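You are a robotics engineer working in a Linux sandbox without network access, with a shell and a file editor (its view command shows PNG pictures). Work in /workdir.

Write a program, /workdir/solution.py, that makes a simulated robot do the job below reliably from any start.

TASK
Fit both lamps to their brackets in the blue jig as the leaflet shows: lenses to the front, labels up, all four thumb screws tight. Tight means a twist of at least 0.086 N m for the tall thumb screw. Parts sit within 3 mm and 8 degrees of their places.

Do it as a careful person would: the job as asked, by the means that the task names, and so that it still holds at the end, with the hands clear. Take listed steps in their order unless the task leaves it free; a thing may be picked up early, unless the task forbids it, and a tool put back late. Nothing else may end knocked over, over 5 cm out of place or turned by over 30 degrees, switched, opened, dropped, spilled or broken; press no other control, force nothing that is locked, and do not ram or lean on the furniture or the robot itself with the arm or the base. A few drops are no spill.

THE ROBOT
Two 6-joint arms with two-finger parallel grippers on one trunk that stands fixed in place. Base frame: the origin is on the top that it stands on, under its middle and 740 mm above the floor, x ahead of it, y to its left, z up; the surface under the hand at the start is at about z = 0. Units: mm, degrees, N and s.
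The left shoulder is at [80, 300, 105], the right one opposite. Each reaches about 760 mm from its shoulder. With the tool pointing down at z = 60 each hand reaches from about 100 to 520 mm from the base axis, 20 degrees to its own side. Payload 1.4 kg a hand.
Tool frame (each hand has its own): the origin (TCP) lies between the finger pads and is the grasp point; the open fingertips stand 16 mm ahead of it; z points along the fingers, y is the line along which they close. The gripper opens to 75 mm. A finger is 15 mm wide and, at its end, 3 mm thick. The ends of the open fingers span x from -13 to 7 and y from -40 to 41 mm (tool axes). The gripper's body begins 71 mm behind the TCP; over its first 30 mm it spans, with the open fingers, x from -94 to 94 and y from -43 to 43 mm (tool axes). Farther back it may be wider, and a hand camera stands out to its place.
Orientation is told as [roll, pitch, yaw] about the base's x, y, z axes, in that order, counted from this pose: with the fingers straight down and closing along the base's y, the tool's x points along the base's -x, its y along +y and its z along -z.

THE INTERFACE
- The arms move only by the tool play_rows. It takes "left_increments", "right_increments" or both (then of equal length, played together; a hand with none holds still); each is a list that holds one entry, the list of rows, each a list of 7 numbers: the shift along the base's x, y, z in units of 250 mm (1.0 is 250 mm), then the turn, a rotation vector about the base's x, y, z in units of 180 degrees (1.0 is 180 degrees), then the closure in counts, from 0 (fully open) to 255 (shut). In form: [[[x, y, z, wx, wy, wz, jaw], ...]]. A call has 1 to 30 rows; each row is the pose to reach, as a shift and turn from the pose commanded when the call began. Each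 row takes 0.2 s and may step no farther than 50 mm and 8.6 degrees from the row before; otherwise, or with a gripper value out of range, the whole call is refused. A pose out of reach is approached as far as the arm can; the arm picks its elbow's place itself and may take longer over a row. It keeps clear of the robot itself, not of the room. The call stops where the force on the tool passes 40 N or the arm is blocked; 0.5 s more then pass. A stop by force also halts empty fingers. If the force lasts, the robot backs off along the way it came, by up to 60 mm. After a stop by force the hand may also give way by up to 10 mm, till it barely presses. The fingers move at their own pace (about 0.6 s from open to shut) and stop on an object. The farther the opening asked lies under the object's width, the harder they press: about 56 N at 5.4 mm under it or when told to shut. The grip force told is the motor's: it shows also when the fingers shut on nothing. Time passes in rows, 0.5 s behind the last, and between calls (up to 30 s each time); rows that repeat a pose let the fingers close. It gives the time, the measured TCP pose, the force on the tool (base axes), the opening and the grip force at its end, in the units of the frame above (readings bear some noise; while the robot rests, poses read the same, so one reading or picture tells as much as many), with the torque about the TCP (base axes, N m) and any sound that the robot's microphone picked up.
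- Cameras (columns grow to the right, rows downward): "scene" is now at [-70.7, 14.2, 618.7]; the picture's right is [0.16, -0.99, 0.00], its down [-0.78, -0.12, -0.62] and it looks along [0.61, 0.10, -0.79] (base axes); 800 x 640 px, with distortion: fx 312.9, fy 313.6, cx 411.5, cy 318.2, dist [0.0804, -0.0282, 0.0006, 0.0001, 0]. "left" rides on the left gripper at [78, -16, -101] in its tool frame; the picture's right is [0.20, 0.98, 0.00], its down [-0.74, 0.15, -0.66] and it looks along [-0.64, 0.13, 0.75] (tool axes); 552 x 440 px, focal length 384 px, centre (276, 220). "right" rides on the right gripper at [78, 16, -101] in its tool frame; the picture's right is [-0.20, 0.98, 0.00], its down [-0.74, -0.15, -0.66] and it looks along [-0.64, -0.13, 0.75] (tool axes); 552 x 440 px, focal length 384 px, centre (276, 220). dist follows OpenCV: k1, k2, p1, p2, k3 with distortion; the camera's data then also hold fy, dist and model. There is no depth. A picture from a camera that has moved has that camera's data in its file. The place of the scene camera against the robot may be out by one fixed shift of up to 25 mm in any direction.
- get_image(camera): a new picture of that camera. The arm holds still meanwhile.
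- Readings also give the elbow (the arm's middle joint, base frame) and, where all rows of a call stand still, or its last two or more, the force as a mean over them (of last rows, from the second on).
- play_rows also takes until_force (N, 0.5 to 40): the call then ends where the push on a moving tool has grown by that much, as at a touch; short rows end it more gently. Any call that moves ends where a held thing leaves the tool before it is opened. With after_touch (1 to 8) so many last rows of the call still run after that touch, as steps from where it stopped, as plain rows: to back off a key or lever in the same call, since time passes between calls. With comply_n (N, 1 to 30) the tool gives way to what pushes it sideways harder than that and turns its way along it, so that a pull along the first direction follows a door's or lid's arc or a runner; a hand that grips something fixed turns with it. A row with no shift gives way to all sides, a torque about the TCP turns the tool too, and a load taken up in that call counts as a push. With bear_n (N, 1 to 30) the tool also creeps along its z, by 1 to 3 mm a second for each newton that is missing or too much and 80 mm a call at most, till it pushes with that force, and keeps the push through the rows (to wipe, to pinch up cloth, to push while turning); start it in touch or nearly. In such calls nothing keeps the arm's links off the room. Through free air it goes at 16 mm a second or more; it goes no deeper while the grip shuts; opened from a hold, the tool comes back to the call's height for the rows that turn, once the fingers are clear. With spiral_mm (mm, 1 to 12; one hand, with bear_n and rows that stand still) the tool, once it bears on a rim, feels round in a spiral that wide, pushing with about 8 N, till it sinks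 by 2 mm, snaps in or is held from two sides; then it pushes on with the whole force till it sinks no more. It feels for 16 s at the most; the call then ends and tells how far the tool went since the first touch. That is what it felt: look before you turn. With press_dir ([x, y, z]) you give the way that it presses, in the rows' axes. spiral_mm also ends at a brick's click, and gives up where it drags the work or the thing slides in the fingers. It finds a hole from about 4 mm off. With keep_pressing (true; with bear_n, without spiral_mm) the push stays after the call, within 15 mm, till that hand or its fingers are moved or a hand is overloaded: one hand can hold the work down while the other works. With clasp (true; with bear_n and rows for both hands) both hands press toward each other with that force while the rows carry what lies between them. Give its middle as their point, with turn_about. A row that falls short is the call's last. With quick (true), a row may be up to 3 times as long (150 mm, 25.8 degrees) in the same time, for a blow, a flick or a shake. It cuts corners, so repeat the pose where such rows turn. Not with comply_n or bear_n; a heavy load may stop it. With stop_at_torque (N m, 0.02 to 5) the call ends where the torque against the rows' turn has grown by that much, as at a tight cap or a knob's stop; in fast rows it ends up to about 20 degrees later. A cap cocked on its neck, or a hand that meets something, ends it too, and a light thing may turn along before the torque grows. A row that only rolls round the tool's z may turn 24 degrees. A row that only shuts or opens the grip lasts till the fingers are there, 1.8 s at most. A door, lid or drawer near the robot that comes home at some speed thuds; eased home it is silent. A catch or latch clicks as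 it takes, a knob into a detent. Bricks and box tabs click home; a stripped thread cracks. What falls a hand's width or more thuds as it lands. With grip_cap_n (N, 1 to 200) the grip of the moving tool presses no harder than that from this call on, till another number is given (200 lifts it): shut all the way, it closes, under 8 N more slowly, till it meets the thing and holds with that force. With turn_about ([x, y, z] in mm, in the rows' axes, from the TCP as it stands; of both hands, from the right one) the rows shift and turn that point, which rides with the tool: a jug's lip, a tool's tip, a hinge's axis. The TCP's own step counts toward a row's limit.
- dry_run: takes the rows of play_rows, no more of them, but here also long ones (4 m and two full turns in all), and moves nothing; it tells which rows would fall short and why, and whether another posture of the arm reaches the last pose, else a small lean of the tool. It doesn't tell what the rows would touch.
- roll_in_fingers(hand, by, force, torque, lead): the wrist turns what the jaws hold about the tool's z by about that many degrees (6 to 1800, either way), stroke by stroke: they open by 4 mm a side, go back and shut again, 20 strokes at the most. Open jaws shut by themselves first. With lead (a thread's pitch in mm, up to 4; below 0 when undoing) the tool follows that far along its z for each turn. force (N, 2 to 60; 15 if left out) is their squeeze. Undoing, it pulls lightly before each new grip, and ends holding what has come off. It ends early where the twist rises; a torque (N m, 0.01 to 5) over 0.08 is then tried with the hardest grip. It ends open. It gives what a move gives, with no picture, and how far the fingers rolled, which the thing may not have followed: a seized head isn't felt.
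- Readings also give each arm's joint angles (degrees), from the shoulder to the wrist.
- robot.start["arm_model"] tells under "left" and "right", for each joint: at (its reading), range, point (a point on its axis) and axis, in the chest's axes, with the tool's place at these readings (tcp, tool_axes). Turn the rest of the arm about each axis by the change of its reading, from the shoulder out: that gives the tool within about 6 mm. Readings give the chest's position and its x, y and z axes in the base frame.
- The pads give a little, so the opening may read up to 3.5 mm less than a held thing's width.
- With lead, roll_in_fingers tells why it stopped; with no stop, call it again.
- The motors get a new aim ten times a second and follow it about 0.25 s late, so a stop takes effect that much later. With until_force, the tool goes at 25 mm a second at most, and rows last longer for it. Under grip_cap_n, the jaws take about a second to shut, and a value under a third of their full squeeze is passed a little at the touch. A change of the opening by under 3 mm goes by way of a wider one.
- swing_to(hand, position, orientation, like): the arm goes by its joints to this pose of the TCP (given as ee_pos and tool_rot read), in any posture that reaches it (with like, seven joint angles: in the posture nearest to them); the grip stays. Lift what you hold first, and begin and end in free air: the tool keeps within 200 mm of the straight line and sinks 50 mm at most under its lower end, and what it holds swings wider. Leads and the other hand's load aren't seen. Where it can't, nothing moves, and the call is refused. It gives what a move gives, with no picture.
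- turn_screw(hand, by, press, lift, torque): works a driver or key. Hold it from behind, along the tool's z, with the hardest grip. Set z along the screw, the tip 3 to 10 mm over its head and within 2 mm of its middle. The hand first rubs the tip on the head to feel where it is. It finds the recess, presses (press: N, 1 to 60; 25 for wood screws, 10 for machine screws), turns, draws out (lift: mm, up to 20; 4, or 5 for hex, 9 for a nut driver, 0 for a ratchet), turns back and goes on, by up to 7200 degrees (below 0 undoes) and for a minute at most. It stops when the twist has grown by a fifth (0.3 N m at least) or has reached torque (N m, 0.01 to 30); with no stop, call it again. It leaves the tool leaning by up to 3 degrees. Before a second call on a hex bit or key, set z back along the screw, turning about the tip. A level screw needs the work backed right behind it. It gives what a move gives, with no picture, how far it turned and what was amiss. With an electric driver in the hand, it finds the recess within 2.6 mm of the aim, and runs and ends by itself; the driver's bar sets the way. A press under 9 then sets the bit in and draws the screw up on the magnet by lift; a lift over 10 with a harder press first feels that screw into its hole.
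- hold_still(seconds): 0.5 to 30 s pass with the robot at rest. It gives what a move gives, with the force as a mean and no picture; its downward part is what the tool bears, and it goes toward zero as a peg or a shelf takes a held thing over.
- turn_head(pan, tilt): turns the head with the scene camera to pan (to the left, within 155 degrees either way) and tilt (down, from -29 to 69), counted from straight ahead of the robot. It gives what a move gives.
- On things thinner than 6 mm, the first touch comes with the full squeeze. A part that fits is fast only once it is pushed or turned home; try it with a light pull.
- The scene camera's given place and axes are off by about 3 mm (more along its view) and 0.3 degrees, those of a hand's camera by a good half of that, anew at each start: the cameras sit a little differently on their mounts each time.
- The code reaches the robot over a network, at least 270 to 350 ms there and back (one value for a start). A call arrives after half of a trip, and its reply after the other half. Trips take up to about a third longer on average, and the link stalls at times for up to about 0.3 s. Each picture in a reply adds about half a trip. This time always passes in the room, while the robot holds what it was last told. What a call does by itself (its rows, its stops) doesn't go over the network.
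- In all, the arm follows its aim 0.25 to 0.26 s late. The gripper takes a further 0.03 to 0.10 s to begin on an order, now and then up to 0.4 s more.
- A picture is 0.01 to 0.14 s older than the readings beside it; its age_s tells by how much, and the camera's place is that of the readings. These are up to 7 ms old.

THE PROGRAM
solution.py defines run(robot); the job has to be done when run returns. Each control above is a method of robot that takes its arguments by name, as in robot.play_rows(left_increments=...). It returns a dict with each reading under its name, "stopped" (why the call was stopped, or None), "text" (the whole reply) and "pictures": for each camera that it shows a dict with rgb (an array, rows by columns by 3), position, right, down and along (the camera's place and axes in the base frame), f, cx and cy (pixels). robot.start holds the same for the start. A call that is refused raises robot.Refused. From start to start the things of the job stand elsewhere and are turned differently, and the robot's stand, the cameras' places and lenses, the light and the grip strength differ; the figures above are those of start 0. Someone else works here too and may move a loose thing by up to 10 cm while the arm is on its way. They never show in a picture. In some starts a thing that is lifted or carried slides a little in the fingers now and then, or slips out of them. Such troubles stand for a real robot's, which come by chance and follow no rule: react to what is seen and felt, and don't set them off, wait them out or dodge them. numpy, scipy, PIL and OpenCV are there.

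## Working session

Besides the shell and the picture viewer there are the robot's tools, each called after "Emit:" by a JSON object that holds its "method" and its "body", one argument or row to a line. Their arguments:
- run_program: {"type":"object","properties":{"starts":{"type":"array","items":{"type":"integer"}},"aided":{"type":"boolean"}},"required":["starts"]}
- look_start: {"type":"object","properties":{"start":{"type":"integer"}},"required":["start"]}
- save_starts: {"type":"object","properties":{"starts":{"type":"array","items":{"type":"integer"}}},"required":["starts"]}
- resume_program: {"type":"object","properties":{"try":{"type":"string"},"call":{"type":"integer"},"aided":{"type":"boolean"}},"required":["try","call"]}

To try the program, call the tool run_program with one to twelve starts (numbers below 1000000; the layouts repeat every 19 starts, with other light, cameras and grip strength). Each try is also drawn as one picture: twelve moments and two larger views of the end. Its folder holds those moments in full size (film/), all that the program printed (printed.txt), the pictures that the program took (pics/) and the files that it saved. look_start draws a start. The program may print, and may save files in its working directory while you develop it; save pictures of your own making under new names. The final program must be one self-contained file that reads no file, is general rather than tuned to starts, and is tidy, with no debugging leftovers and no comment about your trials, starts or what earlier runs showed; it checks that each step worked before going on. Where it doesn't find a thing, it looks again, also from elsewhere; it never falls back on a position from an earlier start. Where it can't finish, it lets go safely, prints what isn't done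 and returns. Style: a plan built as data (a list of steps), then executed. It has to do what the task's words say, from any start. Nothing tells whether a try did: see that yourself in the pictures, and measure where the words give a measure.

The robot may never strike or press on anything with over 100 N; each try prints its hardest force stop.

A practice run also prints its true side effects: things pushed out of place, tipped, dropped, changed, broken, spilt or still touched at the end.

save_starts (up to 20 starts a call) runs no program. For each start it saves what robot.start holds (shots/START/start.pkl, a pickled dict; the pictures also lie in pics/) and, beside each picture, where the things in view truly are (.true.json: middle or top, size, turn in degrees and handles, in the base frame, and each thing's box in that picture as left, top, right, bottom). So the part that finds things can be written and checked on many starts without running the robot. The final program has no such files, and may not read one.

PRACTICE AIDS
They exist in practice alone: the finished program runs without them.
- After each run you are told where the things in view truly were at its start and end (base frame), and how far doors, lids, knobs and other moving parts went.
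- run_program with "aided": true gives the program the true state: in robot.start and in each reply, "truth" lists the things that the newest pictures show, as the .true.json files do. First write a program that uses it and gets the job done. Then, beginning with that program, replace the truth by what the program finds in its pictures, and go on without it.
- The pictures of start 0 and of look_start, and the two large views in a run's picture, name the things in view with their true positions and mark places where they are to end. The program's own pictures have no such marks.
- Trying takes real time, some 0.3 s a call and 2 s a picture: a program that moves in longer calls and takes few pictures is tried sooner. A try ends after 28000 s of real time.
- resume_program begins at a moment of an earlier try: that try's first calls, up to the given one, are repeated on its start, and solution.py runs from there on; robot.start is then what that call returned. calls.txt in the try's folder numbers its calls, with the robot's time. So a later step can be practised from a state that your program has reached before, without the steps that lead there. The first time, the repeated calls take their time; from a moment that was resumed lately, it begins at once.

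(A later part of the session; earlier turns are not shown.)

```bash
cd /workdir; cat src/c_parts.py src/f_cell.py
```

```text
# ---------------------------------------------------------------- the parts

NEST_TOP, NEST_PITCH, AXIS_HEIGHT = 62.0, 135.7, 46.0
EAR_FACE, EAR_THICKNESS = 38.0, 1.5
LAMP_WIDTH, LAMP_DEPTH, LAMP_HALF_HEIGHT = 71.0, 50.0, 33.3
HEAD_RADIUS, HEAD_LENGTH, SHANK_LENGTH = 10.1, 9.0, 8.0
HOLDER_TOP = 16.0


def nest_solids():
    """Origin: the middle of the bracket's pocket, with x away from the lens."""
    walls = ([(-27.9, 0), (-27.9, 21.6), (-24.2, 21.6), (-21.2, 14.3), (-21.2, 0)],
             [(-21.2, 0), (-21.2, 12.3), (-19.5, 12.3), (-14.8, 5.2), (-14.8, 0)],
             [(27.3, 0), (27.3, 15.9), (16.3, 14.6), (15.2, 10.2), (15.2, 0)])
    stop = prism([(44.8, 0), (44.8, 8.2), (41.3, 8.2), (38.5, 4.1), (38.5, 0)], 0, -11.9, 11.9)
    post = prism([(27.3, 0), (33.6, 0), (33.6, 29), (27.3, 24.9)], 1, 14, 21.9)
    plate = box(-27.9, 33.6, -44.8, 44.8, -9, 0)
    return [plate] + [prism(wall, 1, -21.9, 21.9) for wall in walls] + both_sides(stop, post)


def bracket_shape():
    """Origin: the middle of its underside, with y along the screws."""
    widths = [(14.5, 0), (14.5, 17.6), (10, 26), (7.6, 34.3), (7.6, AXIS_HEIGHT)]
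    ear = [[(a, z), (-a, z), (-b, top), (b, top)] for (a, z), (b, top) in zip(widths, widths[1:])]
    ear = [prism(o, 1, EAR_FACE - EAR_THICKNESS, EAR_FACE) for o in ear + [circle(10.4) + [0, AXIS_HEIGHT]]]
    return Shape("dark", [box(-14.5, 14.5, -EAR_FACE, EAR_FACE, 0, EAR_THICKNESS)] + both_sides(*ear))


def lamp_shape():
    """Origin: midway between its threads, with x away from the lens and the label toward z."""
    sections = (-20.4, 33.4, 33.3, 11.7), (7, 33.4, 33.3, 11.7), (18.5, 32, 30.5, 11.7), (25.8, 27.7, 26.3, 8.4)
    body = np.vstack([flat(rounded(a, b, radius), 0, x) for x, a, b, radius in sections])
    boss = prism(np.vstack([circle(9, 12), circle(3.4, 6) + [0, 20.9]]), 1, -35, 35)
    lens = flat(rounded(25.7, 27.7, 4.3), 0, -20.4), -X
    label = flat(oblong(4.7, 13.1) - [0.35, 0], 2, LAMP_HALF_HEIGHT), Z
    threads = [(flat(circle(4, 12), 1, side * 35), side * Y) for side in (1, -1)]
    return Shape("dark", [body, boss], [lens, label] + threads)


def finger_solids(opening):
    sections = (16, -5.1, 5.5, 0, 2.7), (4.7, -15.2, 6.1, -0.15, 4.3), (-10.4, -28.6, 5.7, 0.55, 7.1), \
        (-57, -65.2, 7.4, 2.6, 24.5)
    rings = [box(a, b, inner + opening / 2, outer + opening / 2, z, z)[::2] for z, a, b, inner, outer in sections]
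    return both_sides(*[np.vstack(pair) for pair in zip(rings, rings[1:])])


def finger_points(opening):
    solids = finger_solids(opening)
    return np.vstack([solid[:4] + (solid[4:] - solid[:4]) * f for solid in solids for f in (0, 0.33, 0.67)])


def palm_solids(opening):
    return both_sides(box(-70, 12, opening / 2, opening / 2 + 30, -75, -56)) + [box(-90, 14, -50, 50, -90, -62)]


NEST = Shape("blue", nest_solids())
JIG = Shape("blue", nest_solids() + [solid + NEST_PITCH * X for solid in nest_solids()])
BRACKET, LAMP = bracket_shape(), lamp_shape()
# A screw's origin is the middle of its head; its shank points along -z.
SCREW = Shape("dark", [prism(circle(HEAD_RADIUS), 2, -HEAD_LENGTH / 2, HEAD_LENGTH / 2)])
FINGER_POINTS = finger_points(75)
WEIGHTS = {BRACKET: 0.5, LAMP: 1.3, SCREW: 0.1}
WIDTHS = {BRACKET: EAR_THICKNESS, LAMP: LAMP_WIDTH, SCREW: 20.0}  # the opening with which each is held


# ---------------------------------------------------------------- what stands where, and getting about

LANES = np.arange(-600.0, 601.0, 40.0)  # strips of the table, by their y
GAZE = unit(np.array([0, -0.2, 1]))  # the way from a hand's camera to what shows just over the fingertips


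class Thing:
    """A loose part. Its pose is in the base frame, or in the tool's frame while it is held."""

    def __init__(self, shape, pose, in_holder=False, fitted=False):
        self.shape, self.pose, self.in_holder, self.fitted = shape, pose, in_holder, fitted


class Cell:
    """The robot and what it knows of its surroundings."""

    def __init__(self, robot):
        self.robot = robot
        self.arms = {}
        self.arms.update({hand: Arm(robot, hand, self.arms) for hand in SIDE})
        self.left, self.right = self.arms["left"], self.arms["right"]
        self.jig, self.things, self.sockets, self.screwings, self.head_shift = None, [], [], {}, np.zeros(3)
        self.backdrop = np.full(len(LANES), 1000.0)

    def other(self, arm):
        return self.right if arm is self.left else self.left

    def loose(self, shape):
        return [thing for thing in self.things if thing.shape is shape and not thing.fitted]

    def nest(self, number, arm=None):
        """Where a nest is; given an arm, as that arm last saw it."""
        return arm.nests[number] if arm and number in arm.nests else self.jig @ shift(number * NEST_PITCH * X)

    def scenery(self, view, but=None):
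        """The shapes that may hide another, posed in the camera's frame."""
        items = [(JIG, self.jig)] if but not in (JIG, NEST) else []
        items += [(thing.shape, thing.pose) for thing in self.things if thing is not but]
        items += [(arm.load.shape, arm.pose @ arm.load.pose) for arm in self.arms.values() if arm.load not in (None, but)]
        items = [(shape, inv(view.pose) @ pose) for shape, pose in items]
        return [(shape, pose) for shape, pose in items if pose[2, 3] > 20 and norm(pose[:3, 3]) < 500]

    def obstacles(self, but=None):
        """Boxes, as (pose, corners), around everything on the table."""
        boxes = [(self.jig, box(-50, 187, -55, 55, -NEST_TOP, 8 - NEST_TOP))]
        boxes += [(self.nest(k), solid) for k in (0, 1)
                  for solid in (box(-28, 34, -45, 45, -10, 9), box(-28, 34, -24, 24, -NEST_TOP, 29))]
        boxes += [(thing.pose, thing.shape.corners) for thing in self.things if thing is not but]
        boxes += [(shift(*socket, 0), box(-45, 45, -45, 45, 0, HOLDER_TOP)) for socket in self.sockets]
        return [(inv(pose), corners.min(0), corners.max(0)) for pose, corners in boxes]

    def room(self, arm, joints, boxes, whole=True):
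        """The least distance from the arm to the surroundings; whole takes in the fingers and their load."""
        tool, pivots, _ = arm.chain.unfold(joints)
        spine = np.vstack([pivots[2:5], apply(tool, [-44, 0, -170]), apply(tool, [-44, 0, -120])])
        links = np.vstack([np.linspace(a, b, 5) for a, b in zip(spine, spine[1:])])
        points = [arm.hull]
        if whole:
            points.append(finger_points(arm.opening))
            if arm.load:
                points.append(apply(arm.load.pose, dotted(arm.load.shape.corners, 25)))
        points = np.vstack([links, apply(tool, np.vstack(points))])
        distance = np.minimum(points[:, 2], (np.interp(points[:, 1], LANES, self.backdrop) - points[:, 0]) * 0.89
                              + points[:, 2] * 0.45)
        for to_box, low, high in boxes:
            beyond = np.abs(apply(to_box, points) - (low + high) / 2) - (high - low) / 2
            distance = np.minimum(distance, norm(np.maximum(beyond, 0), axis=1) + np.minimum(beyond.max(1), 0))
        distance[:len(links)] -= 38
        return min(distance.min(), arm.elbow_room(joints) - 6)

    def travel(self, arm, goal):
        """Take an arm to these joint angles, over whatever lies between."""
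        def raised(joints, height):
            pose = arm.chain.pose(joints)
            if pose[2, 3] >= height:
                return joints
            return arm.chain.solve(shift((height - pose[2, 3]) * Z) @ pose, joints, 4, LEANING)[0]

        def between(a, b):
            step = gap(arm.chain.pose(b), arm.chain.pose(a))
            count = int(max(norm(step[:3]) / 30, norm(step[3:]) / 7, np.abs(b - a).max() / 7)) + 1
            return np.linspace(a, b, count + 1)[1:] if np.abs(b - a).max() > 0.01 else np.empty((0, 6))

        boxes, start, options = self.obstacles(), arm.joints, []
        ends = [(arm.chain.pose(q)[:3, 3], self.room(arm, q, boxes)) for q in (start, goal)]
        for height in (0, 110, 150, 190, 230, 270):
            stops = [start, raised(start, height), raised(goal, height), goal]
            path = np.vstack([between(a, b) for a, b in zip(stops, stops[1:])] + [goal])
            wanted = [min([30] + [room + 0.15 * norm(arm.chain.pose(q)[:3, 3] - end) for end, room in ends]) for q in path]
            options.append((min(self.room(arm, q, boxes) - need for q, need in zip(path, wanted)), path))
            if options[-1][0] > -2:
                break
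        path = max(options, key=lambda option: option[0])[1]
        arm.play(arm.led(np.vstack([path, goal, goal])))

    def choose(self, arm, options, but=None):
        """Of (merit, poses, tag) options, the tag of the one that the arm reaches with the most room."""
        boxes, ranked = self.obstacles(but), []
        for merit, poses, tag in options:
            postures = [arm.posture(pose) for pose in poses]
            if all(q is not None for q in postures):
                room = min(self.room(arm, q, boxes, whole=False) for q in postures)
                ranked.append((merit + min(room, 20) + 3 * min(room - 6, 0) - 0.04 * abs(postures[0][5]), tag))
        if not ranked:
            raise OutOfReach(f"the {arm.hand} hand cannot reach there")
        return max(ranked, key=lambda entry: entry[0])[1]

    def look_at(self, arm, target, attitude, distance):
        """A hand's picture with the target just over the fingertips, from as near to this attitude as there is room."""
        boxes, options = self.obstacles(), []
        changes = sorted(product((0, 30, -30, 60, -60), (0, 15, -15), (0, 30, 60, 90)),
                         key=lambda change: np.abs(change) @ [0.8, 1.2, 0.4])
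        for yaw, pitch, rise in changes:
            pose = turn(Z, yaw) @ attitude @ turn(Y, pitch)
            pose[:3, 3] = target - pose[:3, :3] @ apply(arm.mount, (distance + rise) * GAZE)
            joints = arm.posture(pose, exact=False)
            centred = unit(apply(inv(arm.chain.pose(joints) @ arm.mount), target)) @ GAZE > 0.95
            options.append((min(self.room(arm, joints, boxes), 22) - 50 * (not centred), joints))
            if options[-1][0] >= 22:
                break
        self.travel(arm, max(options, key=lambda option: option[0])[1])
        return arm.look()

    def park(self, arm):
        goal = np.array([55 * arm.side * arm.chain.axes[0, 2], 5, 85, 65, 90, 0])
        if np.abs(goal - arm.joints).max() > 8:
            self.travel(arm, goal)

    # -------- seeing

    def head_view(self, pan=5.0):
        self.robot.turn_head(pan=pan, tilt=58.0)
        view = View(self.robot.get_image(camera="scene")["pictures"]["scene"])
        view.pose = shift(self.head_shift) @ view.pose
        for arm in self.arms.values():
            tool, pivots, _ = arm.chain.unfold(arm.joints)
            spine = np.vstack([pivots[0] * [1, 1, 0], pivots[1:5], apply(tool, [-40, 0, -80]), tool[:3, 3]])
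            ball = prism(circle(48, 8), 2, -40, 40)
            solids = [np.vstack([a + ball, b + ball]) for a, b in zip(spine, spine[1:])]
            view.blocked |= view.cover(solids + [spine[0] + box(-45, 50, -110, 110, 0, 10)], inv(view.pose))
        return view

    def sight(self, view, shape, pose, mm, degrees, but=None, axes=np.eye(4)):
        """Fit a shape near a pose in the base frame, which may be off by mm and degrees along the given axes."""
        to_camera = inv(view.pose)
        guess = to_camera @ pose
        reach = np.clip(1.5 * np.max(mm) * view.focal[0] / max(guess[2, 3], 80), 5, 18)
        fit = Fit(view, shape, guess, spread(mm, degrees, to_camera @ axes), reach, self.scenery(view, but or shape))
        fit.place = view.pose @ fit.pose
        return fit
```

```bash
cd /workdir; cat src/h_carry.py src/j_plan.py
```

```text
# ---------------------------------------------------------------- picking parts up and seating them

def pitched(tip, degrees):
    """A tool pose with the fingertips at a point, closing along y, and the hand leaning toward -x."""
    return shift(tip) @ turn(Y, -degrees) @ DOWN @ shift(-16 * Z)


def backed(pose, distance):
    return pose @ shift(-distance * Z)


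def seat_of(shape, nest):
    return nest @ shift((AXIS_HEIGHT if shape is LAMP else 0) * Z)


def see_standing(cell, view, thing, mm):
    """Refine the pose of a thing that stands on the table; tells whether it is there."""
    doubts = ([mm, mm, 1.3 * mm], 0.3) if thing.shape is SCREW else ([mm, mm, 1.5], [0.5, 0.5, 1.5 * mm])
    fit = cell.sight(view, thing.shape, thing.pose, *doubts, but=thing)
    if fit.share > 0.7 and fit.support > (14 if thing.shape is SCREW else 40):
        thing.pose = fit.place
        return True
    return False


def seek(cell, view, thing):
    """Find a thing in a hand's picture, although it may have been moved; tells whether it is there."""
    expected = thing.pose
    others = [other for other in cell.things if other is not thing and other.shape is thing.shape]
    found = spot_things(cell, view, lambda points: norm(points[:, :2] - expected[:2, 3], axis=1) < 150,
                        [thing.shape], 0.3)
    found = [seen for seen in found if all(norm(seen.pose[:2, 3] - other.pose[:2, 3]) > 25 for other in others)]
    for seen in sorted(found, key=lambda seen: norm(seen.pose[:2, 3] - expected[:2, 3])):
        thing.pose = seen.pose
        if see_standing(cell, view, thing, 5):
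            return True
    thing.pose = expected
    return False


def grasp_options(thing, seat):
    """Ways to hold a bracket or a lamp with which it can be both picked up and seated."""
    turns_and_sides = product((0, 180), (1, -1)) if thing.shape is BRACKET else [(0, 0)]
    for (flip, side), pitch in product(turns_and_sides, range(-15, 50, 5)):
        if thing.shape is BRACKET:
            grasp = pitched((0, side * (EAR_FACE - EAR_THICKNESS / 2), AXIS_HEIGHT - 13), pitch)
        else:
            grasp = pitched((0, 0, 13 + 5.5 * np.sin(np.radians(pitch))), pitch)
        at_table, at_seat = thing.pose @ turn(Z, flip) @ grasp, seat @ grasp
        yield -0.2 * abs(pitch - 15), [at_table, backed(at_table, 32), at_seat, shift(36 * Z) @ at_seat], (flip, grasp)


def holds(arm, shape):
    return abs(arm.opening - WIDTHS[shape]) < (4 if shape is not BRACKET else 2.5)


def close_on(cell, arm, thing, in_hand):
    """Shut the fingers on a thing, which then is the arm's load."""
    arm.open_to(0)
    if not holds(arm, thing.shape):
        raise Trouble("the fingers did not close on the part")
    cell.things.remove(thing)
    arm.load, thing.pose, thing.in_holder = thing, in_hand, False


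def take(cell, arm, thing, grasp):
    """From a little way back, grasp a bracket or a lamp and lift it."""
    if thing.shape is BRACKET:
        arm.open_to(24)
    aside = 0.0
    for _ in range(3):
        goal = thing.pose @ grasp @ shift(aside * Y)
        arm.settle(backed(goal, 26), tolerance=1.2, tries=2)
        arm.ease(shift(-Z) @ goal, pace=4)
        miss = (inv(goal) @ arm.pose)[:3, 3]
        if miss[2] > -3.2 and abs(miss[0]) < 6:
            break
        aside = -1.8 * np.sign(aside or miss[1])
        arm.ease(backed(thing.pose @ grasp, 32), pace=6)
        if not see_standing(cell, arm.look(), thing, 4):
            raise Trouble("the part is not where it was seen")
    else:
        raise Trouble("the fingers do not get around the part")
    slip = (inv(arm.pose) @ thing.pose - inv(grasp))[:3, 3] * [1, 0, 1]
    close_on(cell, arm, thing, shift(slip) @ inv(grasp))
    arm.move(shift(45 * Z) @ arm.pose, pace=10)
    see_held(cell, arm, arm.look(), 3)


def pick_up(cell, arm, thing, seat):
    """Find a bracket or a lamp on the table from close by, and take it."""
    middle = thing.shape.corners.mean(0)
    for _ in range(4):
        flip, grasp = cell.choose(arm, grasp_options(thing, seat), but=thing)
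        thing.pose = before = thing.pose @ turn(Z, flip)
        if not seek(cell, cell.look_at(arm, apply(thing.pose, middle), thing.pose @ grasp, 215), thing):
            raise Trouble("the part is not where it was seen")
        if thing.shape is BRACKET and thing.pose[:3, 0] @ before[:3, 0] < 0:
            thing.pose = thing.pose @ turn(Z, 180)
        if norm(gap(thing.pose, before) * [1, 1, 1, 1, 1, 2]) > 40:
            continue
        cell.travel(arm, arm.posture(backed(thing.pose @ grasp, 32), exact=False))
        arm.settle(backed(thing.pose @ grasp, 32), tolerance=2.5, tries=2)
        if see_standing(cell, arm.look(), thing, 3):
            return take(cell, arm, thing, grasp)
    raise Trouble("the part does not stay in one place")


def see_held(cell, arm, view, mm):
    """Refine the pose of a bracket or a lamp in the fingers, where it may have slid or swung."""
    load, tool = arm.load, arm.pose

    def fit_from(slid, swung, mm):
        guess = tool @ shift(slid * Z) @ shift(10 * Z) @ turn(Y, swung) @ shift(-10 * Z) @ load.pose
        return cell.sight(view, load.shape, guess, [mm, 1, mm], [1.5, 1.5 * mm, 1.5], but=load, axes=tool)

    fit = fit_from(0, 0, mm)
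    if fit.share < 0.8:
        fits = [fit_from(slid, swung, 3) for slid, swung in ((4, 0), (9, 0), (2, 9), (2, -9))]
        fit = max([fit] + fits, key=lambda each: each.share + 0.03 * (each is fit))
    if fit.share < 0.62 or not holds(arm, load.shape):
        raise Trouble("the part is no longer in the fingers as it was")
    load.pose = inv(tool) @ fit.place


def see_nest(cell, arm, view, number):
    """Where a nest is as this arm reckons its own place, by the picture if that shows enough of it."""
    fit = cell.sight(view, NEST, cell.nest(number), 2.5, 0.6)
    if fit.share > 0.7 and fit.support > 60:
        arm.nests[number] = fit.place
    return cell.nest(number, arm)


def lower_into(cell, arm, number, x):
    """Set the load down in a nest, coming from x and along its rear wall; tells whether it went all the way in."""
    load = arm.load
    high, low, to_wall = (54, 40, 0.5) if load.shape is LAMP else (40, 22, 2.5)

    def tool_for(x, z):
        return seat_of(load.shape, cell.nest(number, arm)) @ shift(x, 0, z) @ inv(load.pose)

    cell.travel(arm, arm.posture(tool_for(x, high), exact=False))
    see_held(cell, arm, arm.look(), 1.5)
    arm.settle(tool_for(x, low), tolerance=1.5, tries=2)
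    view = arm.look()
    see_held(cell, arm, view, 1.0)
    see_nest(cell, arm, view, number)
    arm.settle(tool_for(x, low - 4), tolerance=1.0)
    arm.ease(tool_for(x, 10), tool_for(to_wall, 6), tool_for(0.5, -1.5), pace=2.5, push=-4 * Z)
    miss = gap(arm.pose @ load.pose, tool_for(0, 0) @ load.pose)
    if miss[2] < 2.2 and norm(miss[:2]) < 4:
        arm.play(arm.shaken(arm.joints))
        return True
    arm.ease(tool_for(x, low), pace=4)
    return False


def seat_part(cell, shape, number):
    """Put a bracket into a nest, or a lamp into the bracket there."""
    arm = cell.left
    if not arm.load:
        if not cell.loose(shape):
            raise Trouble("no such part is in sight")
        thing = max(cell.loose(shape), key=lambda thing: min(norm(thing.pose[:2, 3] - arm.chain.points[0, :2]), 230)
                    - 0.1 * norm(thing.pose[:2, 3] - cell.jig[:2, 3]))
        pick_up(cell, arm, thing, seat_of(shape, cell.nest(number, arm)))
    for x in (0, -1.5, 1.5):
        thing, grasp = arm.load, inv(arm.load.pose)
        if not lower_into(cell, arm, number, x):
            continue
        arm.open_to(75 if shape is LAMP else 16)
        arm.load, thing.pose = None, seat_of(shape, cell.nest(number, arm))
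        cell.things.append(thing)
        arm.ease(backed(arm.pose, 20), pace=5)
        arm.move(backed(arm.pose, 20))
        arm.open_to(75)
        view = cell.look_at(arm, apply(cell.nest(number), 25 * Z), arm.pose, 205)
        seat = seat_of(shape, see_nest(cell, arm, view, number))
        fit = cell.sight(view, shape, seat, 1.5, 2, but=thing)
        miss = gap(fit.place, seat)
        if fit.share < 0.55:
            raise Trouble("the part does not show in its nest")
        if norm(miss[:3]) < 4.5 and norm(miss[3:]) < 8:
            thing.pose, thing.fitted = seat, True
            return
        thing.pose = fit.place
        take(cell, arm, thing, grasp)
    raise Trouble("the part does not go into its nest")


# ---------------------------------------------------------------- the plan

FRONT, REAR = 0, 1
ATTEMPTS = 5


def clear_hands(cell):
    for arm in cell.arms.values():
        cell.park(arm)


PLAN = [
    ("find the jig", get_ready, ()),
    ("calibrate the arms on the jig", calibrate, ()),
    ("put a bracket into the rear nest", seat_part, (BRACKET, REAR)),
    ("put a bracket into the front nest", seat_part, (BRACKET, FRONT)),
    ("put a lamp into the rear bracket", seat_part, (LAMP, REAR)),
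    ("put a lamp into the front bracket", seat_part, (LAMP, FRONT)),
    ("fit and tighten the rear lamp's left screw", fit_screw, ("left", REAR)),
    ("fit and tighten the front lamp's left screw", fit_screw, ("left", FRONT)),
    ("fit and tighten the rear lamp's right screw", fit_screw, ("right", REAR)),
    ("fit and tighten the front lamp's right screw", fit_screw, ("right", FRONT)),
    ("take the hands away", clear_hands, ()),
]


def regroup(cell):
    """After a mishap, draw the hands back and look over the table anew."""
    for arm in cell.arms.values():
        if arm.load and not holds(arm, arm.load.shape):
            arm.load = None
        if arm.pose[2, 3] < 160:
            with suppress(Trouble):
                back_off(arm)
        if not arm.load:
            arm.open_to(75)
    if cell.jig is not None:
        survey(cell)


def carry_out(cell, title, step, arguments):
    """Attempt one step of the plan until it works; tells whether it did."""
    for attempt in range(ATTEMPTS):
        try:
            if attempt:
                regroup(cell)
            step(cell, *arguments)
            return True
        except (Trouble, cell.robot.Refused) as trouble:
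            print(f"Could not {title}: {trouble}.")
    return False


def run(robot):
    cell = Cell(robot)
    for number, entry in enumerate(PLAN):
        if not carry_out(cell, *entry):
            print("Not done: " + "; ".join(title for title, _, _ in PLAN[number:]) + ".")
            return
    print("Both lamps are fitted and all four screws are tight.")
```

```bash
cd /workdir; cat src/i_screws.py src/g_survey.py
```

```text
# ---------------------------------------------------------------- handling the thumb screws

DIP = 30.0  # by how much the fingers lean against a screw's axis
LOWER_TIP = np.array([-5.1, 0, 16])  # the corner of the fingertips that lies deepest along a screw
PITCH = 0.7
TIGHT = 0.086  # N m


def screw_grasp(spin, short=1.0):
    """The tool's pose in a screw's frame, with the fingertips ending short of the head's underside."""
    return turn(Z, spin) @ DOWN @ shift(1.6, 0, HEAD_LENGTH / 2 - short) @ turn(Y, DIP) @ shift(-LOWER_TIP)


def screw_seat(arm, nest):
    """The pose of a screw of this arm's side when it is home, with its x up."""
    out = arm.side * Y
    return nest @ frame(out * (EAR_FACE + HEAD_LENGTH / 2) + AXIS_HEIGHT * Z, Z, np.cross(out, Z), out)


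def choose_screw_grasp(cell, arm, screw):
    """The best way for an arm to hold a screw that stands upright."""
    grasps = [screw_grasp(spin) for spin in range(0, 360, 15)]
    options = [(0, [shift(rise * Z) @ screw.pose @ grasp for rise in (-10, 55)], grasp) for grasp in grasps]
    return cell.choose(arm, options, but=screw)


def can_take(cell, arm, screw):
    try:
        tool = screw.pose @ choose_screw_grasp(cell, arm, screw)
    except OutOfReach:
        return False
    return cell.room(arm, arm.posture(tool, exact=False), cell.obstacles(screw), whole=False) > 8


def see_screw_held(cell, arm):
    """Refine where the head lies between the fingers; the camera looks along the screw."""
    screw, tool = arm.load, arm.pose
    fit = cell.sight(arm.look(), SCREW, tool @ screw.pose, [3, 0.5, 2.5], 0.1, but=screw, axes=tool @ screw.pose)
    if not holds(arm, SCREW) or fit.share < 0.6:
        raise Trouble("the screw is no longer in the fingers as it was")
    slid = (inv(tool @ screw.pose) @ fit.place)[:3, 3]
    screw.pose = screw.pose @ shift(slid - np.clip(slid[2], -1.5, 1.5) * Z)


def pick_screw(cell, arm, screw):
    """Take a screw that stands in the holder or on the table."""
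    for _ in range(4):
        before, grasp = screw.pose, choose_screw_grasp(cell, arm, screw)
        cell.travel(arm, arm.posture(shift(55 * Z) @ screw.pose @ grasp))
        if not seek(cell, arm.look(), screw):
            raise Trouble("the screw is not where it was seen")
        screw.pose = shift(screw.pose[:3, 3])
        if norm((screw.pose - before)[:2, 3]) > 20:
            continue
        arm.open_to(38)
        arm.settle(shift(16 * Z) @ screw.pose @ grasp, tolerance=2, tries=2)
        if see_standing(cell, arm.look(), screw, 2):
            break
    else:
        raise Trouble("the screw does not stay in one place")
    arm.settle(shift(screw.pose[:3, 3] + 0.4 * Z) @ grasp, tolerance=1.0, pace=4)
    close_on(cell, arm, screw, inv(screw_grasp(0)))
    arm.ease(shift(12 * Z) @ arm.pose, pace=3)
    arm.move(shift(25 * Z) @ arm.pose)
    see_screw_held(cell, arm)


def meeting_place(cell):
    """A screw, stood where the table is clear and both arms can hold it."""
    boxes, places = cell.obstacles(), []
    for x, y in product(range(155, 245, 15), range(-120, 121, 20)):
        beyond = [np.abs(apply(to_box, [x, y, 5]) - (low + high) / 2) - (high - low) / 2 for to_box, low, high in boxes]
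        free = min(norm(np.maximum(each, 0)) for each in beyond)
        places.append((min(free, 70) - 0.1 * abs(y) - 0.1 * abs(x - 190), x, y))
    for _, x, y in sorted(places, reverse=True):
        screw = Thing(SCREW, shift(x, y, SHANK_LENGTH + HEAD_LENGTH / 2))
        if all(can_take(cell, arm, screw) for arm in cell.arms.values()):
            return screw
    raise OutOfReach("there is no place that both hands reach")


def stand_screw(cell, arm):
    """Stand the held screw on its shank for the other hand."""
    screw, place = arm.load, meeting_place(cell)
    tool = place.pose @ choose_screw_grasp(cell, arm, place)
    cell.travel(arm, arm.posture(shift(55 * Z) @ tool))
    arm.settle(shift(8 * Z) @ tool, tolerance=2, tries=2)
    tool = arm.feel_down(tool, apply(screw.pose, -place.pose[2, 3] * Z))
    arm.ease(shift(0.5 * Z) @ tool)
    stood = shift(*(arm.pose @ screw.pose)[:2, 3], place.pose[2, 3])
    arm.open_to(38)
    arm.load, screw.pose = None, stood
    cell.things.append(screw)
    arm.move(shift(20 * Z) @ arm.pose, shift(55 * Z) @ arm.pose, pace=7)


def fetch_screw(cell, arm):
    """Get a screw into this hand, by way of the other one if none is in its reach."""
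    other = cell.other(arm)
    screws = sorted(cell.loose(SCREW), key=lambda screw: (screw.in_holder, -screw.pose[1, 3]))
    screw = other.load or next((screw for screw in screws if can_take(cell, arm, screw)), None)
    if screw is None:
        screw = next((screw for screw in screws if can_take(cell, other, screw)), None)
        if screw is None:
            raise Trouble("no screw is in sight and in reach")
        cell.park(arm)
        pick_screw(cell, other, screw)
    if other.load:
        stand_screw(cell, other)
    cell.park(other)
    pick_screw(cell, arm, screw)


def press_lamp(cell, arm, number):
    """Press a lamp down into its nest with the shut fingers."""
    top = apply(cell.nest(number, arm), [-6, 6 * arm.side, AXIS_HEIGHT + LAMP_HALF_HEIGHT])
    options = []
    for roll, dip in product(range(-40, 50, 10), (32, 40, 48)):
        tool = shift(top) @ from_side(arm, roll, dip) @ shift(-5, 0, -16)
        options.append((-0.1 * abs(roll) - 0.2 * abs(dip - 44), [shift(-8 * Z) @ tool, shift(35 * Z) @ tool], tool))
    tool = cell.choose(arm, options)
    arm.open_to(0)
    cell.travel(arm, arm.posture(shift(35 * Z) @ tool))
    arm.settle(shift(7 * Z) @ tool, tolerance=2, tries=2)
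    arm.ease(shift(-3 * Z) @ tool, pace=2, push=-12 * Z)
    if norm((arm.pose - tool)[:3, 3] * [0.5, 0.5, 1]) > 7:
        raise Trouble(f"the {arm.hand} hand does not rest on the lamp")


def grip_lamp(cell, arm, number):
    """Hold a lamp by its front and back and press it down, so that it cannot turn along with its screw."""
    tip = cell.nest(number, arm) @ shift(2.7, 7 * arm.side, AXIS_HEIGHT + 10)
    tools = [(dip, tip @ from_side(arm, 0, dip) @ shift(-16 * Z)) for dip in range(28, 54, 4)]
    tool = cell.choose(arm, [(-0.2 * abs(dip - 42), [tool, backed(tool, 45)], tool) for dip, tool in tools])
    arm.open_to(75)
    cell.travel(arm, arm.posture(backed(tool, 45)))
    arm.settle(backed(tool, 45), tolerance=3, tries=2)
    arm.settle(tool, tolerance=1.2, tries=2)
    arm.open_to(0)
    if abs(arm.opening - LAMP_DEPTH) > 7:
        raise Trouble(f"the {arm.hand} hand did not close on the lamp")
    arm.play(arm.shaken(arm.joints, push=-7 * Z))


class Screwing:
    """One hand's work on one screw. Its place is told by how far out from home it is, and by the hand's spin."""

    def __init__(self, cell, arm, number):
        self.cell, self.arm, self.number = cell, arm, number
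        self.seat, self.in_hand = screw_seat(arm, cell.nest(number, arm)), inv(screw_grasp(0))
        self.spins = self.free_spins()
        self.middle, self.sweep = np.median(self.spins), self.spins[0] - self.spins[-1]
        self.screw, self.turned, self.twists, self.free_twist = None, 0.0, [], 0.0

    def tool(self, spin, out, aside=(0, 0)):
        return self.seat @ shift(*aside, out) @ turn(Z, spin) @ inv(self.in_hand)

    def place(self):
        """Where the hand has the head, in the seat's frame."""
        return (inv(self.seat) @ self.arm.pose @ self.in_hand)[:3, 3]

    def out(self):
        """How far from home the head should be by now."""
        return max(3.3 - PITCH * self.turned / 360, 0.7)

    def free_spins(self):
        """The longest stroke that the arm can make about the screw, in the sense that tightens it."""
        boxes, runs, last = self.cell.obstacles(), [], None
        for spin in np.arange(75, -76, -7.5):
            postures = [self.arm.posture(self.tool(spin, out)) for out in (0, 12)]
            if any(q is None for q in postures) or self.cell.room(self.arm, postures[0], boxes, whole=False) < 8:
                last = None
                continue
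            if last is None or np.abs(postures[0] - last).max() > 20:
                runs.append([])
            runs[-1].append(spin)
            last = postures[0]
        spins = max(runs, key=len, default=[])
        if len(spins) < 5:
            raise OutOfReach(f"the {self.arm.hand} hand has no room to turn the screw")
        return sorted(sorted(spins, key=abs)[:12], reverse=True)

    def approach(self):
        arm = self.arm
        self.in_hand = arm.load.pose if arm.load else inv(screw_grasp(0))
        self.cell.travel(arm, arm.posture(self.tool(self.middle, 45), exact=False))

    def take_aim(self):
        """Come close and see where the nest is from there."""
        arm = self.arm
        arm.settle(self.tool(self.middle, 16), tolerance=2, tries=2)
        self.seat = screw_seat(arm, see_nest(self.cell, arm, arm.look(), self.number))

    def try_thread(self, aside):
        """Push the screw through the ear and begin to turn it; tells whether it then withstands a light pull."""
        arm, end = self.arm, max(self.middle - 30, self.spins[-1])
        self.take_aim()
        arm.settle(self.tool(self.middle, 12, aside), tolerance=0.7)
        self.screw, self.turned, self.twists, arm.load = Thing(SCREW, self.seat, fitted=True), 0.0, [], None
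        self.cell.things.append(self.screw)
        arm.ease(self.tool(self.middle, -1.5, aside), pace=1.0)
        arm.ease(self.tool(end, -1.5, aside), pace=25)
        pulled = self.place()[2] + 11
        arm.ease(self.tool(end, pulled, aside), pace=3)
        if self.place()[2] > pulled - 2.5:
            self.cell.things.remove(self.screw)
            self.screw, arm.load = None, Thing(SCREW, self.in_hand)
            return False
        arm.ease(self.tool(end, pulled - 11, aside), pace=6)
        return True

    def start_thread(self):
        if not any(self.try_thread(aside) for aside in [(0, 0), (-1.2, 0), (1.2, 0), (0, 1.2), (0, -1.2)]):
            raise Trouble("the screw does not take in its thread")
        self.in_hand = inv(screw_grasp(0))
        for _ in range(3):
            self.stroke()

    def regain_head(self):
        """Bring the open fingers back around the head, and forget the screw if it has fallen out."""
        arm = self.arm
        arm.open_to(40)
        self.take_aim()
        arm.ease(self.tool(self.middle, self.out()), pace=3)
        arm.open_to(0)
        if not holds(arm, SCREW):
            self.cell.things.remove(self.screw)
            self.screw = None
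            raise Trouble("the screw is no longer in the lamp")

    def twist(self):
        """The twist that the hand puts on the screw, with the joints' friction in it."""
        arm = self.arm
        force, torque = (np.array(arm.reply[f"{arm.hand}_{name}"]) for name in ("wrist_force", "ft_torque"))
        return (torque + np.cross((arm.pose - arm.pose @ self.in_hand)[:3, 3] / 1000, force)) @ self.seat[:3, 2]

    def stroke(self):
        """Take a fresh grip on the head and turn it on."""
        arm, joints, path = self.arm, self.arm.joints, []
        for spin in self.spins[::-1]:
            joints = arm.chain.solve(self.tool(spin, self.out()), joints, 3, LEANING)[0]
            path.append(joints)
        here = heading(inv(self.seat) @ arm.pose @ self.in_hand)
        back = arm.led([q for q, spin in zip(path, self.spins[::-1]) if spin > here] or path[-1:])
        arm.play([arm.command] + back + back[-1:], [34] * (1 + len(back)) + [0])
        if not holds(arm, SCREW):
            raise Trouble("the fingers lost the screw's head")
        arm.play(arm.led(path[-2::-1], path[-1]))
        self.turned += self.spins[0] - heading(inv(self.seat) @ arm.pose @ self.in_hand)
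        self.twists.append(self.twist())

    def tighten(self):
        """Turn on till the whole thread is in and the twist stays well above that of the free-running screw."""
        while self.turned < 1200:
            self.stroke()
            self.free_twist = np.median(self.twists[3:] or self.twists)
        while self.turned < 2000 or np.median(self.twists[-5:]) < self.free_twist + 1.75 * TIGHT:
            if self.turned > 3400:
                raise Trouble("the screw does not get tight")
            self.stroke()


def back_off(arm):
    """Draw the hand back along its fingers, which first let go of whatever is not their load."""
    if arm.load is None and 5 < arm.opening < 60:
        arm.play([arm.braced(arm.joints)] * 2)
        arm.open_to(arm.opening + 20)
    arm.ease(backed(arm.pose, 16), pace=4)
    arm.move(backed(arm.pose, 30))


def fit_screw(cell, hand, number):
    """Put a screw through an ear into the lamp and tighten it, while the other hand holds the lamp."""
    arm = cell.arms[hand]
    helper = cell.other(arm)
    work = cell.screwings[hand, number] = cell.screwings.get((hand, number)) or Screwing(cell, arm, number)
    if not (arm.load or work.screw):
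        fetch_screw(cell, arm)
    work.approach()
    if work.screw:
        grip_lamp(cell, helper, number)
        work.regain_head()
    else:
        press_lamp(cell, helper, number)
        work.start_thread()
        back_off(helper)
        grip_lamp(cell, helper, number)
    work.tighten()
    for each in (arm, helper):
        back_off(each)
        each.open_to(75)


# ---------------------------------------------------------------- surveying the table and calibrating the arms

STANCES = {BRACKET: upright(0, range(0, 180, 15)), LAMP: upright(LAMP_HALF_HEIGHT, range(0, 360, 20)),
           SCREW: [shift(0, 0, HOLDER_TOP + HEAD_LENGTH / 2)]}


def on_table(points):
    return (points[:, 0] > 70) & (points[:, 0] < 640) & (np.abs(points[:, 1]) < 580)


def find_jig(cell, view):
    found = search(view, JIG, blueness(view), upright(NEST_TOP, range(-30, 31, 6)), on_table)
    if not found or found[0][0] < 0.6:
        raise Trouble("the jig is not in sight")
    cell.jig = found[0][1]


def find_backdrop(cell, view):
    """For each strip of the table, the x at which the leaflet or the wall begins."""
    xs = np.arange(cell.jig[0, 3] + 190, 800, 3.0)
    grid = np.stack(np.meshgrid(xs, LANES, [0.0]), -1)[:, :, 0]
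    pale = sample(paleness(view), view.pixels(apply(inv(view.pose), grid))) > 0.5
    edge = np.where(pale.any(1), xs[pale.argmax(1)], xs[-1])
    cell.backdrop = np.minimum(np.minimum(np.r_[edge[1:], edge[-1]], np.r_[edge[0], edge[:-1]]), edge)


def on_its_level(view, pose):
    """The screw seen at a pose: in the white holder if that shows around its head, else on the table."""
    ring = view.pixels(apply(inv(view.pose), flat(circle(15) + pose[:2, 3], 2, HOLDER_TOP)))
    if sample(paleness(view), ring[None]).mean() > 0.25:
        return Thing(SCREW, pose, in_holder=True)
    pixel = view.pixels(apply(inv(view.pose), pose[:3, 3]))
    return Thing(SCREW, shift(on_level(view, pixel, SHANK_LENGTH + HEAD_LENGTH / 2)))


def spot_things(cell, view, where, shapes=(LAMP, BRACKET, SCREW), least=0.5):
    """The loose things that a picture shows, the likeliest first."""
    def free(points):
        before_backdrop = points[:, 0] < np.interp(points[:, 1], LANES, cell.backdrop) + 25
        return on_table(points) & before_backdrop & where(points)

    likeness, blocked, things = darkness(view), view.blocked, []
    for thing in cell.things:
        if thing.fitted:
            view.blocked = view.blocked | view.cover(thing.shape.solids, inv(view.pose) @ thing.pose, 2)
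    found = [(score, shape, pose) for shape in shapes
             for score, pose in apart(search(view, shape, likeness, STANCES[shape], free), 25, least)]
    taken = np.zeros_like(blocked)
    for score, shape, pose in sorted(found, key=lambda entry: -entry[0] + 0.15 * (entry[1] is SCREW)):
        mask = view.cover(shape.solids, inv(view.pose) @ pose)
        if (mask & taken).sum() < 0.3 * mask.sum():
            things.append(on_its_level(view, pose) if shape is SCREW else Thing(shape, pose))
            taken |= mask
    view.blocked = blocked
    return things


def survey(cell, pan=5.0):
    """Look over the table with the head and list the loose things anew."""
    for arm in cell.arms.values():
        cell.park(arm)
    view = cell.head_view(pan)
    find_backdrop(cell, view)
    cell.things = [thing for thing in cell.things if thing.fitted] + spot_things(cell, view, on_table)
    cell.sockets += [screw.pose[:2, 3] for screw in cell.loose(SCREW) if screw.in_holder
                     and all(norm(screw.pose[:2, 3] - socket) > 10 for socket in cell.sockets)]


def get_ready(cell):
    """Find the jig, clear the head's view and find how the hand cameras sit."""
    find_jig(cell, cell.head_view())
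    for arm in cell.arms.values():
        arm.sync()
        arm.move(shift(-70, 0, 90) @ turn_in_place(arm.pose, Y, -15), pace=25)
        cell.park(arm)
        if arm.find_mount() < 0.6:
            raise Trouble(f"the {arm.hand} camera does not show its fingers well")
    survey(cell)


def turn_in_place(pose, axis, degrees):
    return nudged(pose, np.r_[0, 0, 0, axis * degrees])


def from_side(arm, roll, dip):
    """The tool's attitude for work on a screw of its own side: dipped below its axis and rolled about it."""
    toward = -arm.side * Y
    return frame(np.zeros(3), -Z, np.cross(toward, -Z), toward) @ turn(Z, arm.side * roll) @ turn(Y, dip)


def calibrate(cell):
    """Look at the jig from several postures, and find from that each joint's offset and the jig's true place."""
    rough, sightings = cell.jig, []

    def unpack(values):
        return {"left": values[:6], "right": values[6:12]}, nudged(rough, np.r_[values[12:15], 0, 0, values[15]])

    def errors(values):
        offsets, jig = unpack(values)
        terms = [values / np.r_[[1.3] * 12, 20, 20, 1, 5]]
        for arm, joints, seen, weights in sightings:
            terms.append(weights @ gap(seen, inv(arm.told.pose(joints + offsets[arm.hand]) @ arm.mount) @ jig))
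        return np.concatenate(terms)

    values = np.zeros(16)
    for arm in cell.arms.values():
        stands = [(0, tool_pose(0 * X, (0, -20, -35 * arm.side)), 250), (1, tool_pose(0 * X, (0, -25, 0)), 215),
                  (1, from_side(arm, 40, 55), 215), (0, from_side(arm, -10, 52), 215),
                  (0, tool_pose(0 * X, (0, -5, 10 * arm.side)), 195)]
        for number, attitude, distance in stands:
            view = cell.look_at(arm, cell.nest(number)[:3, 3] + 8 * Z, attitude, distance)
            guess = slide(view, JIG, inv(view.pose) @ cell.jig, blueness(view) - 0.4, 100)
            guesses = [shift(guess[:3, 3] * scale) @ guess for scale in (0, 0.05, -0.05)]
            fit = max((Fit(view, JIG, guess, spread(10, 3), 16) for guess in guesses), key=lambda f: f.support)
            if fit.share > 0.7:
                doubt = inv(fit.information + inv(spread(10, 3))) + spread(1.0, 0.25)
                sightings.append((arm, arm.joints, fit.pose, np.linalg.cholesky(inv(doubt)).T))
                values = least_squares(errors, values, loss="soft_l1", f_scale=2.0).x
                offsets, cell.jig = unpack(values)
                for each in cell.arms.values():
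                    each.chain.at = each.told.at - offsets[each.hand]
        cell.park(arm)
        if sum(sighting[0] is arm for sighting in sightings) < 3:
            raise Trouble(f"the {arm.hand} camera did not find the jig")
    view = cell.head_view()
    guess = slide(view, JIG, inv(view.pose) @ cell.jig, blueness(view) - 0.4, 24)
    guess = shift(guess[:3, 3]) @ shift(-(inv(view.pose) @ cell.jig)[:3, 3]) @ inv(view.pose) @ cell.jig
    cell.head_shift += cell.jig[:3, 3] - (view.pose @ Fit(view, JIG, guess, spread(12, 0.3), 4).pose)[:3, 3]
    survey(cell)
```

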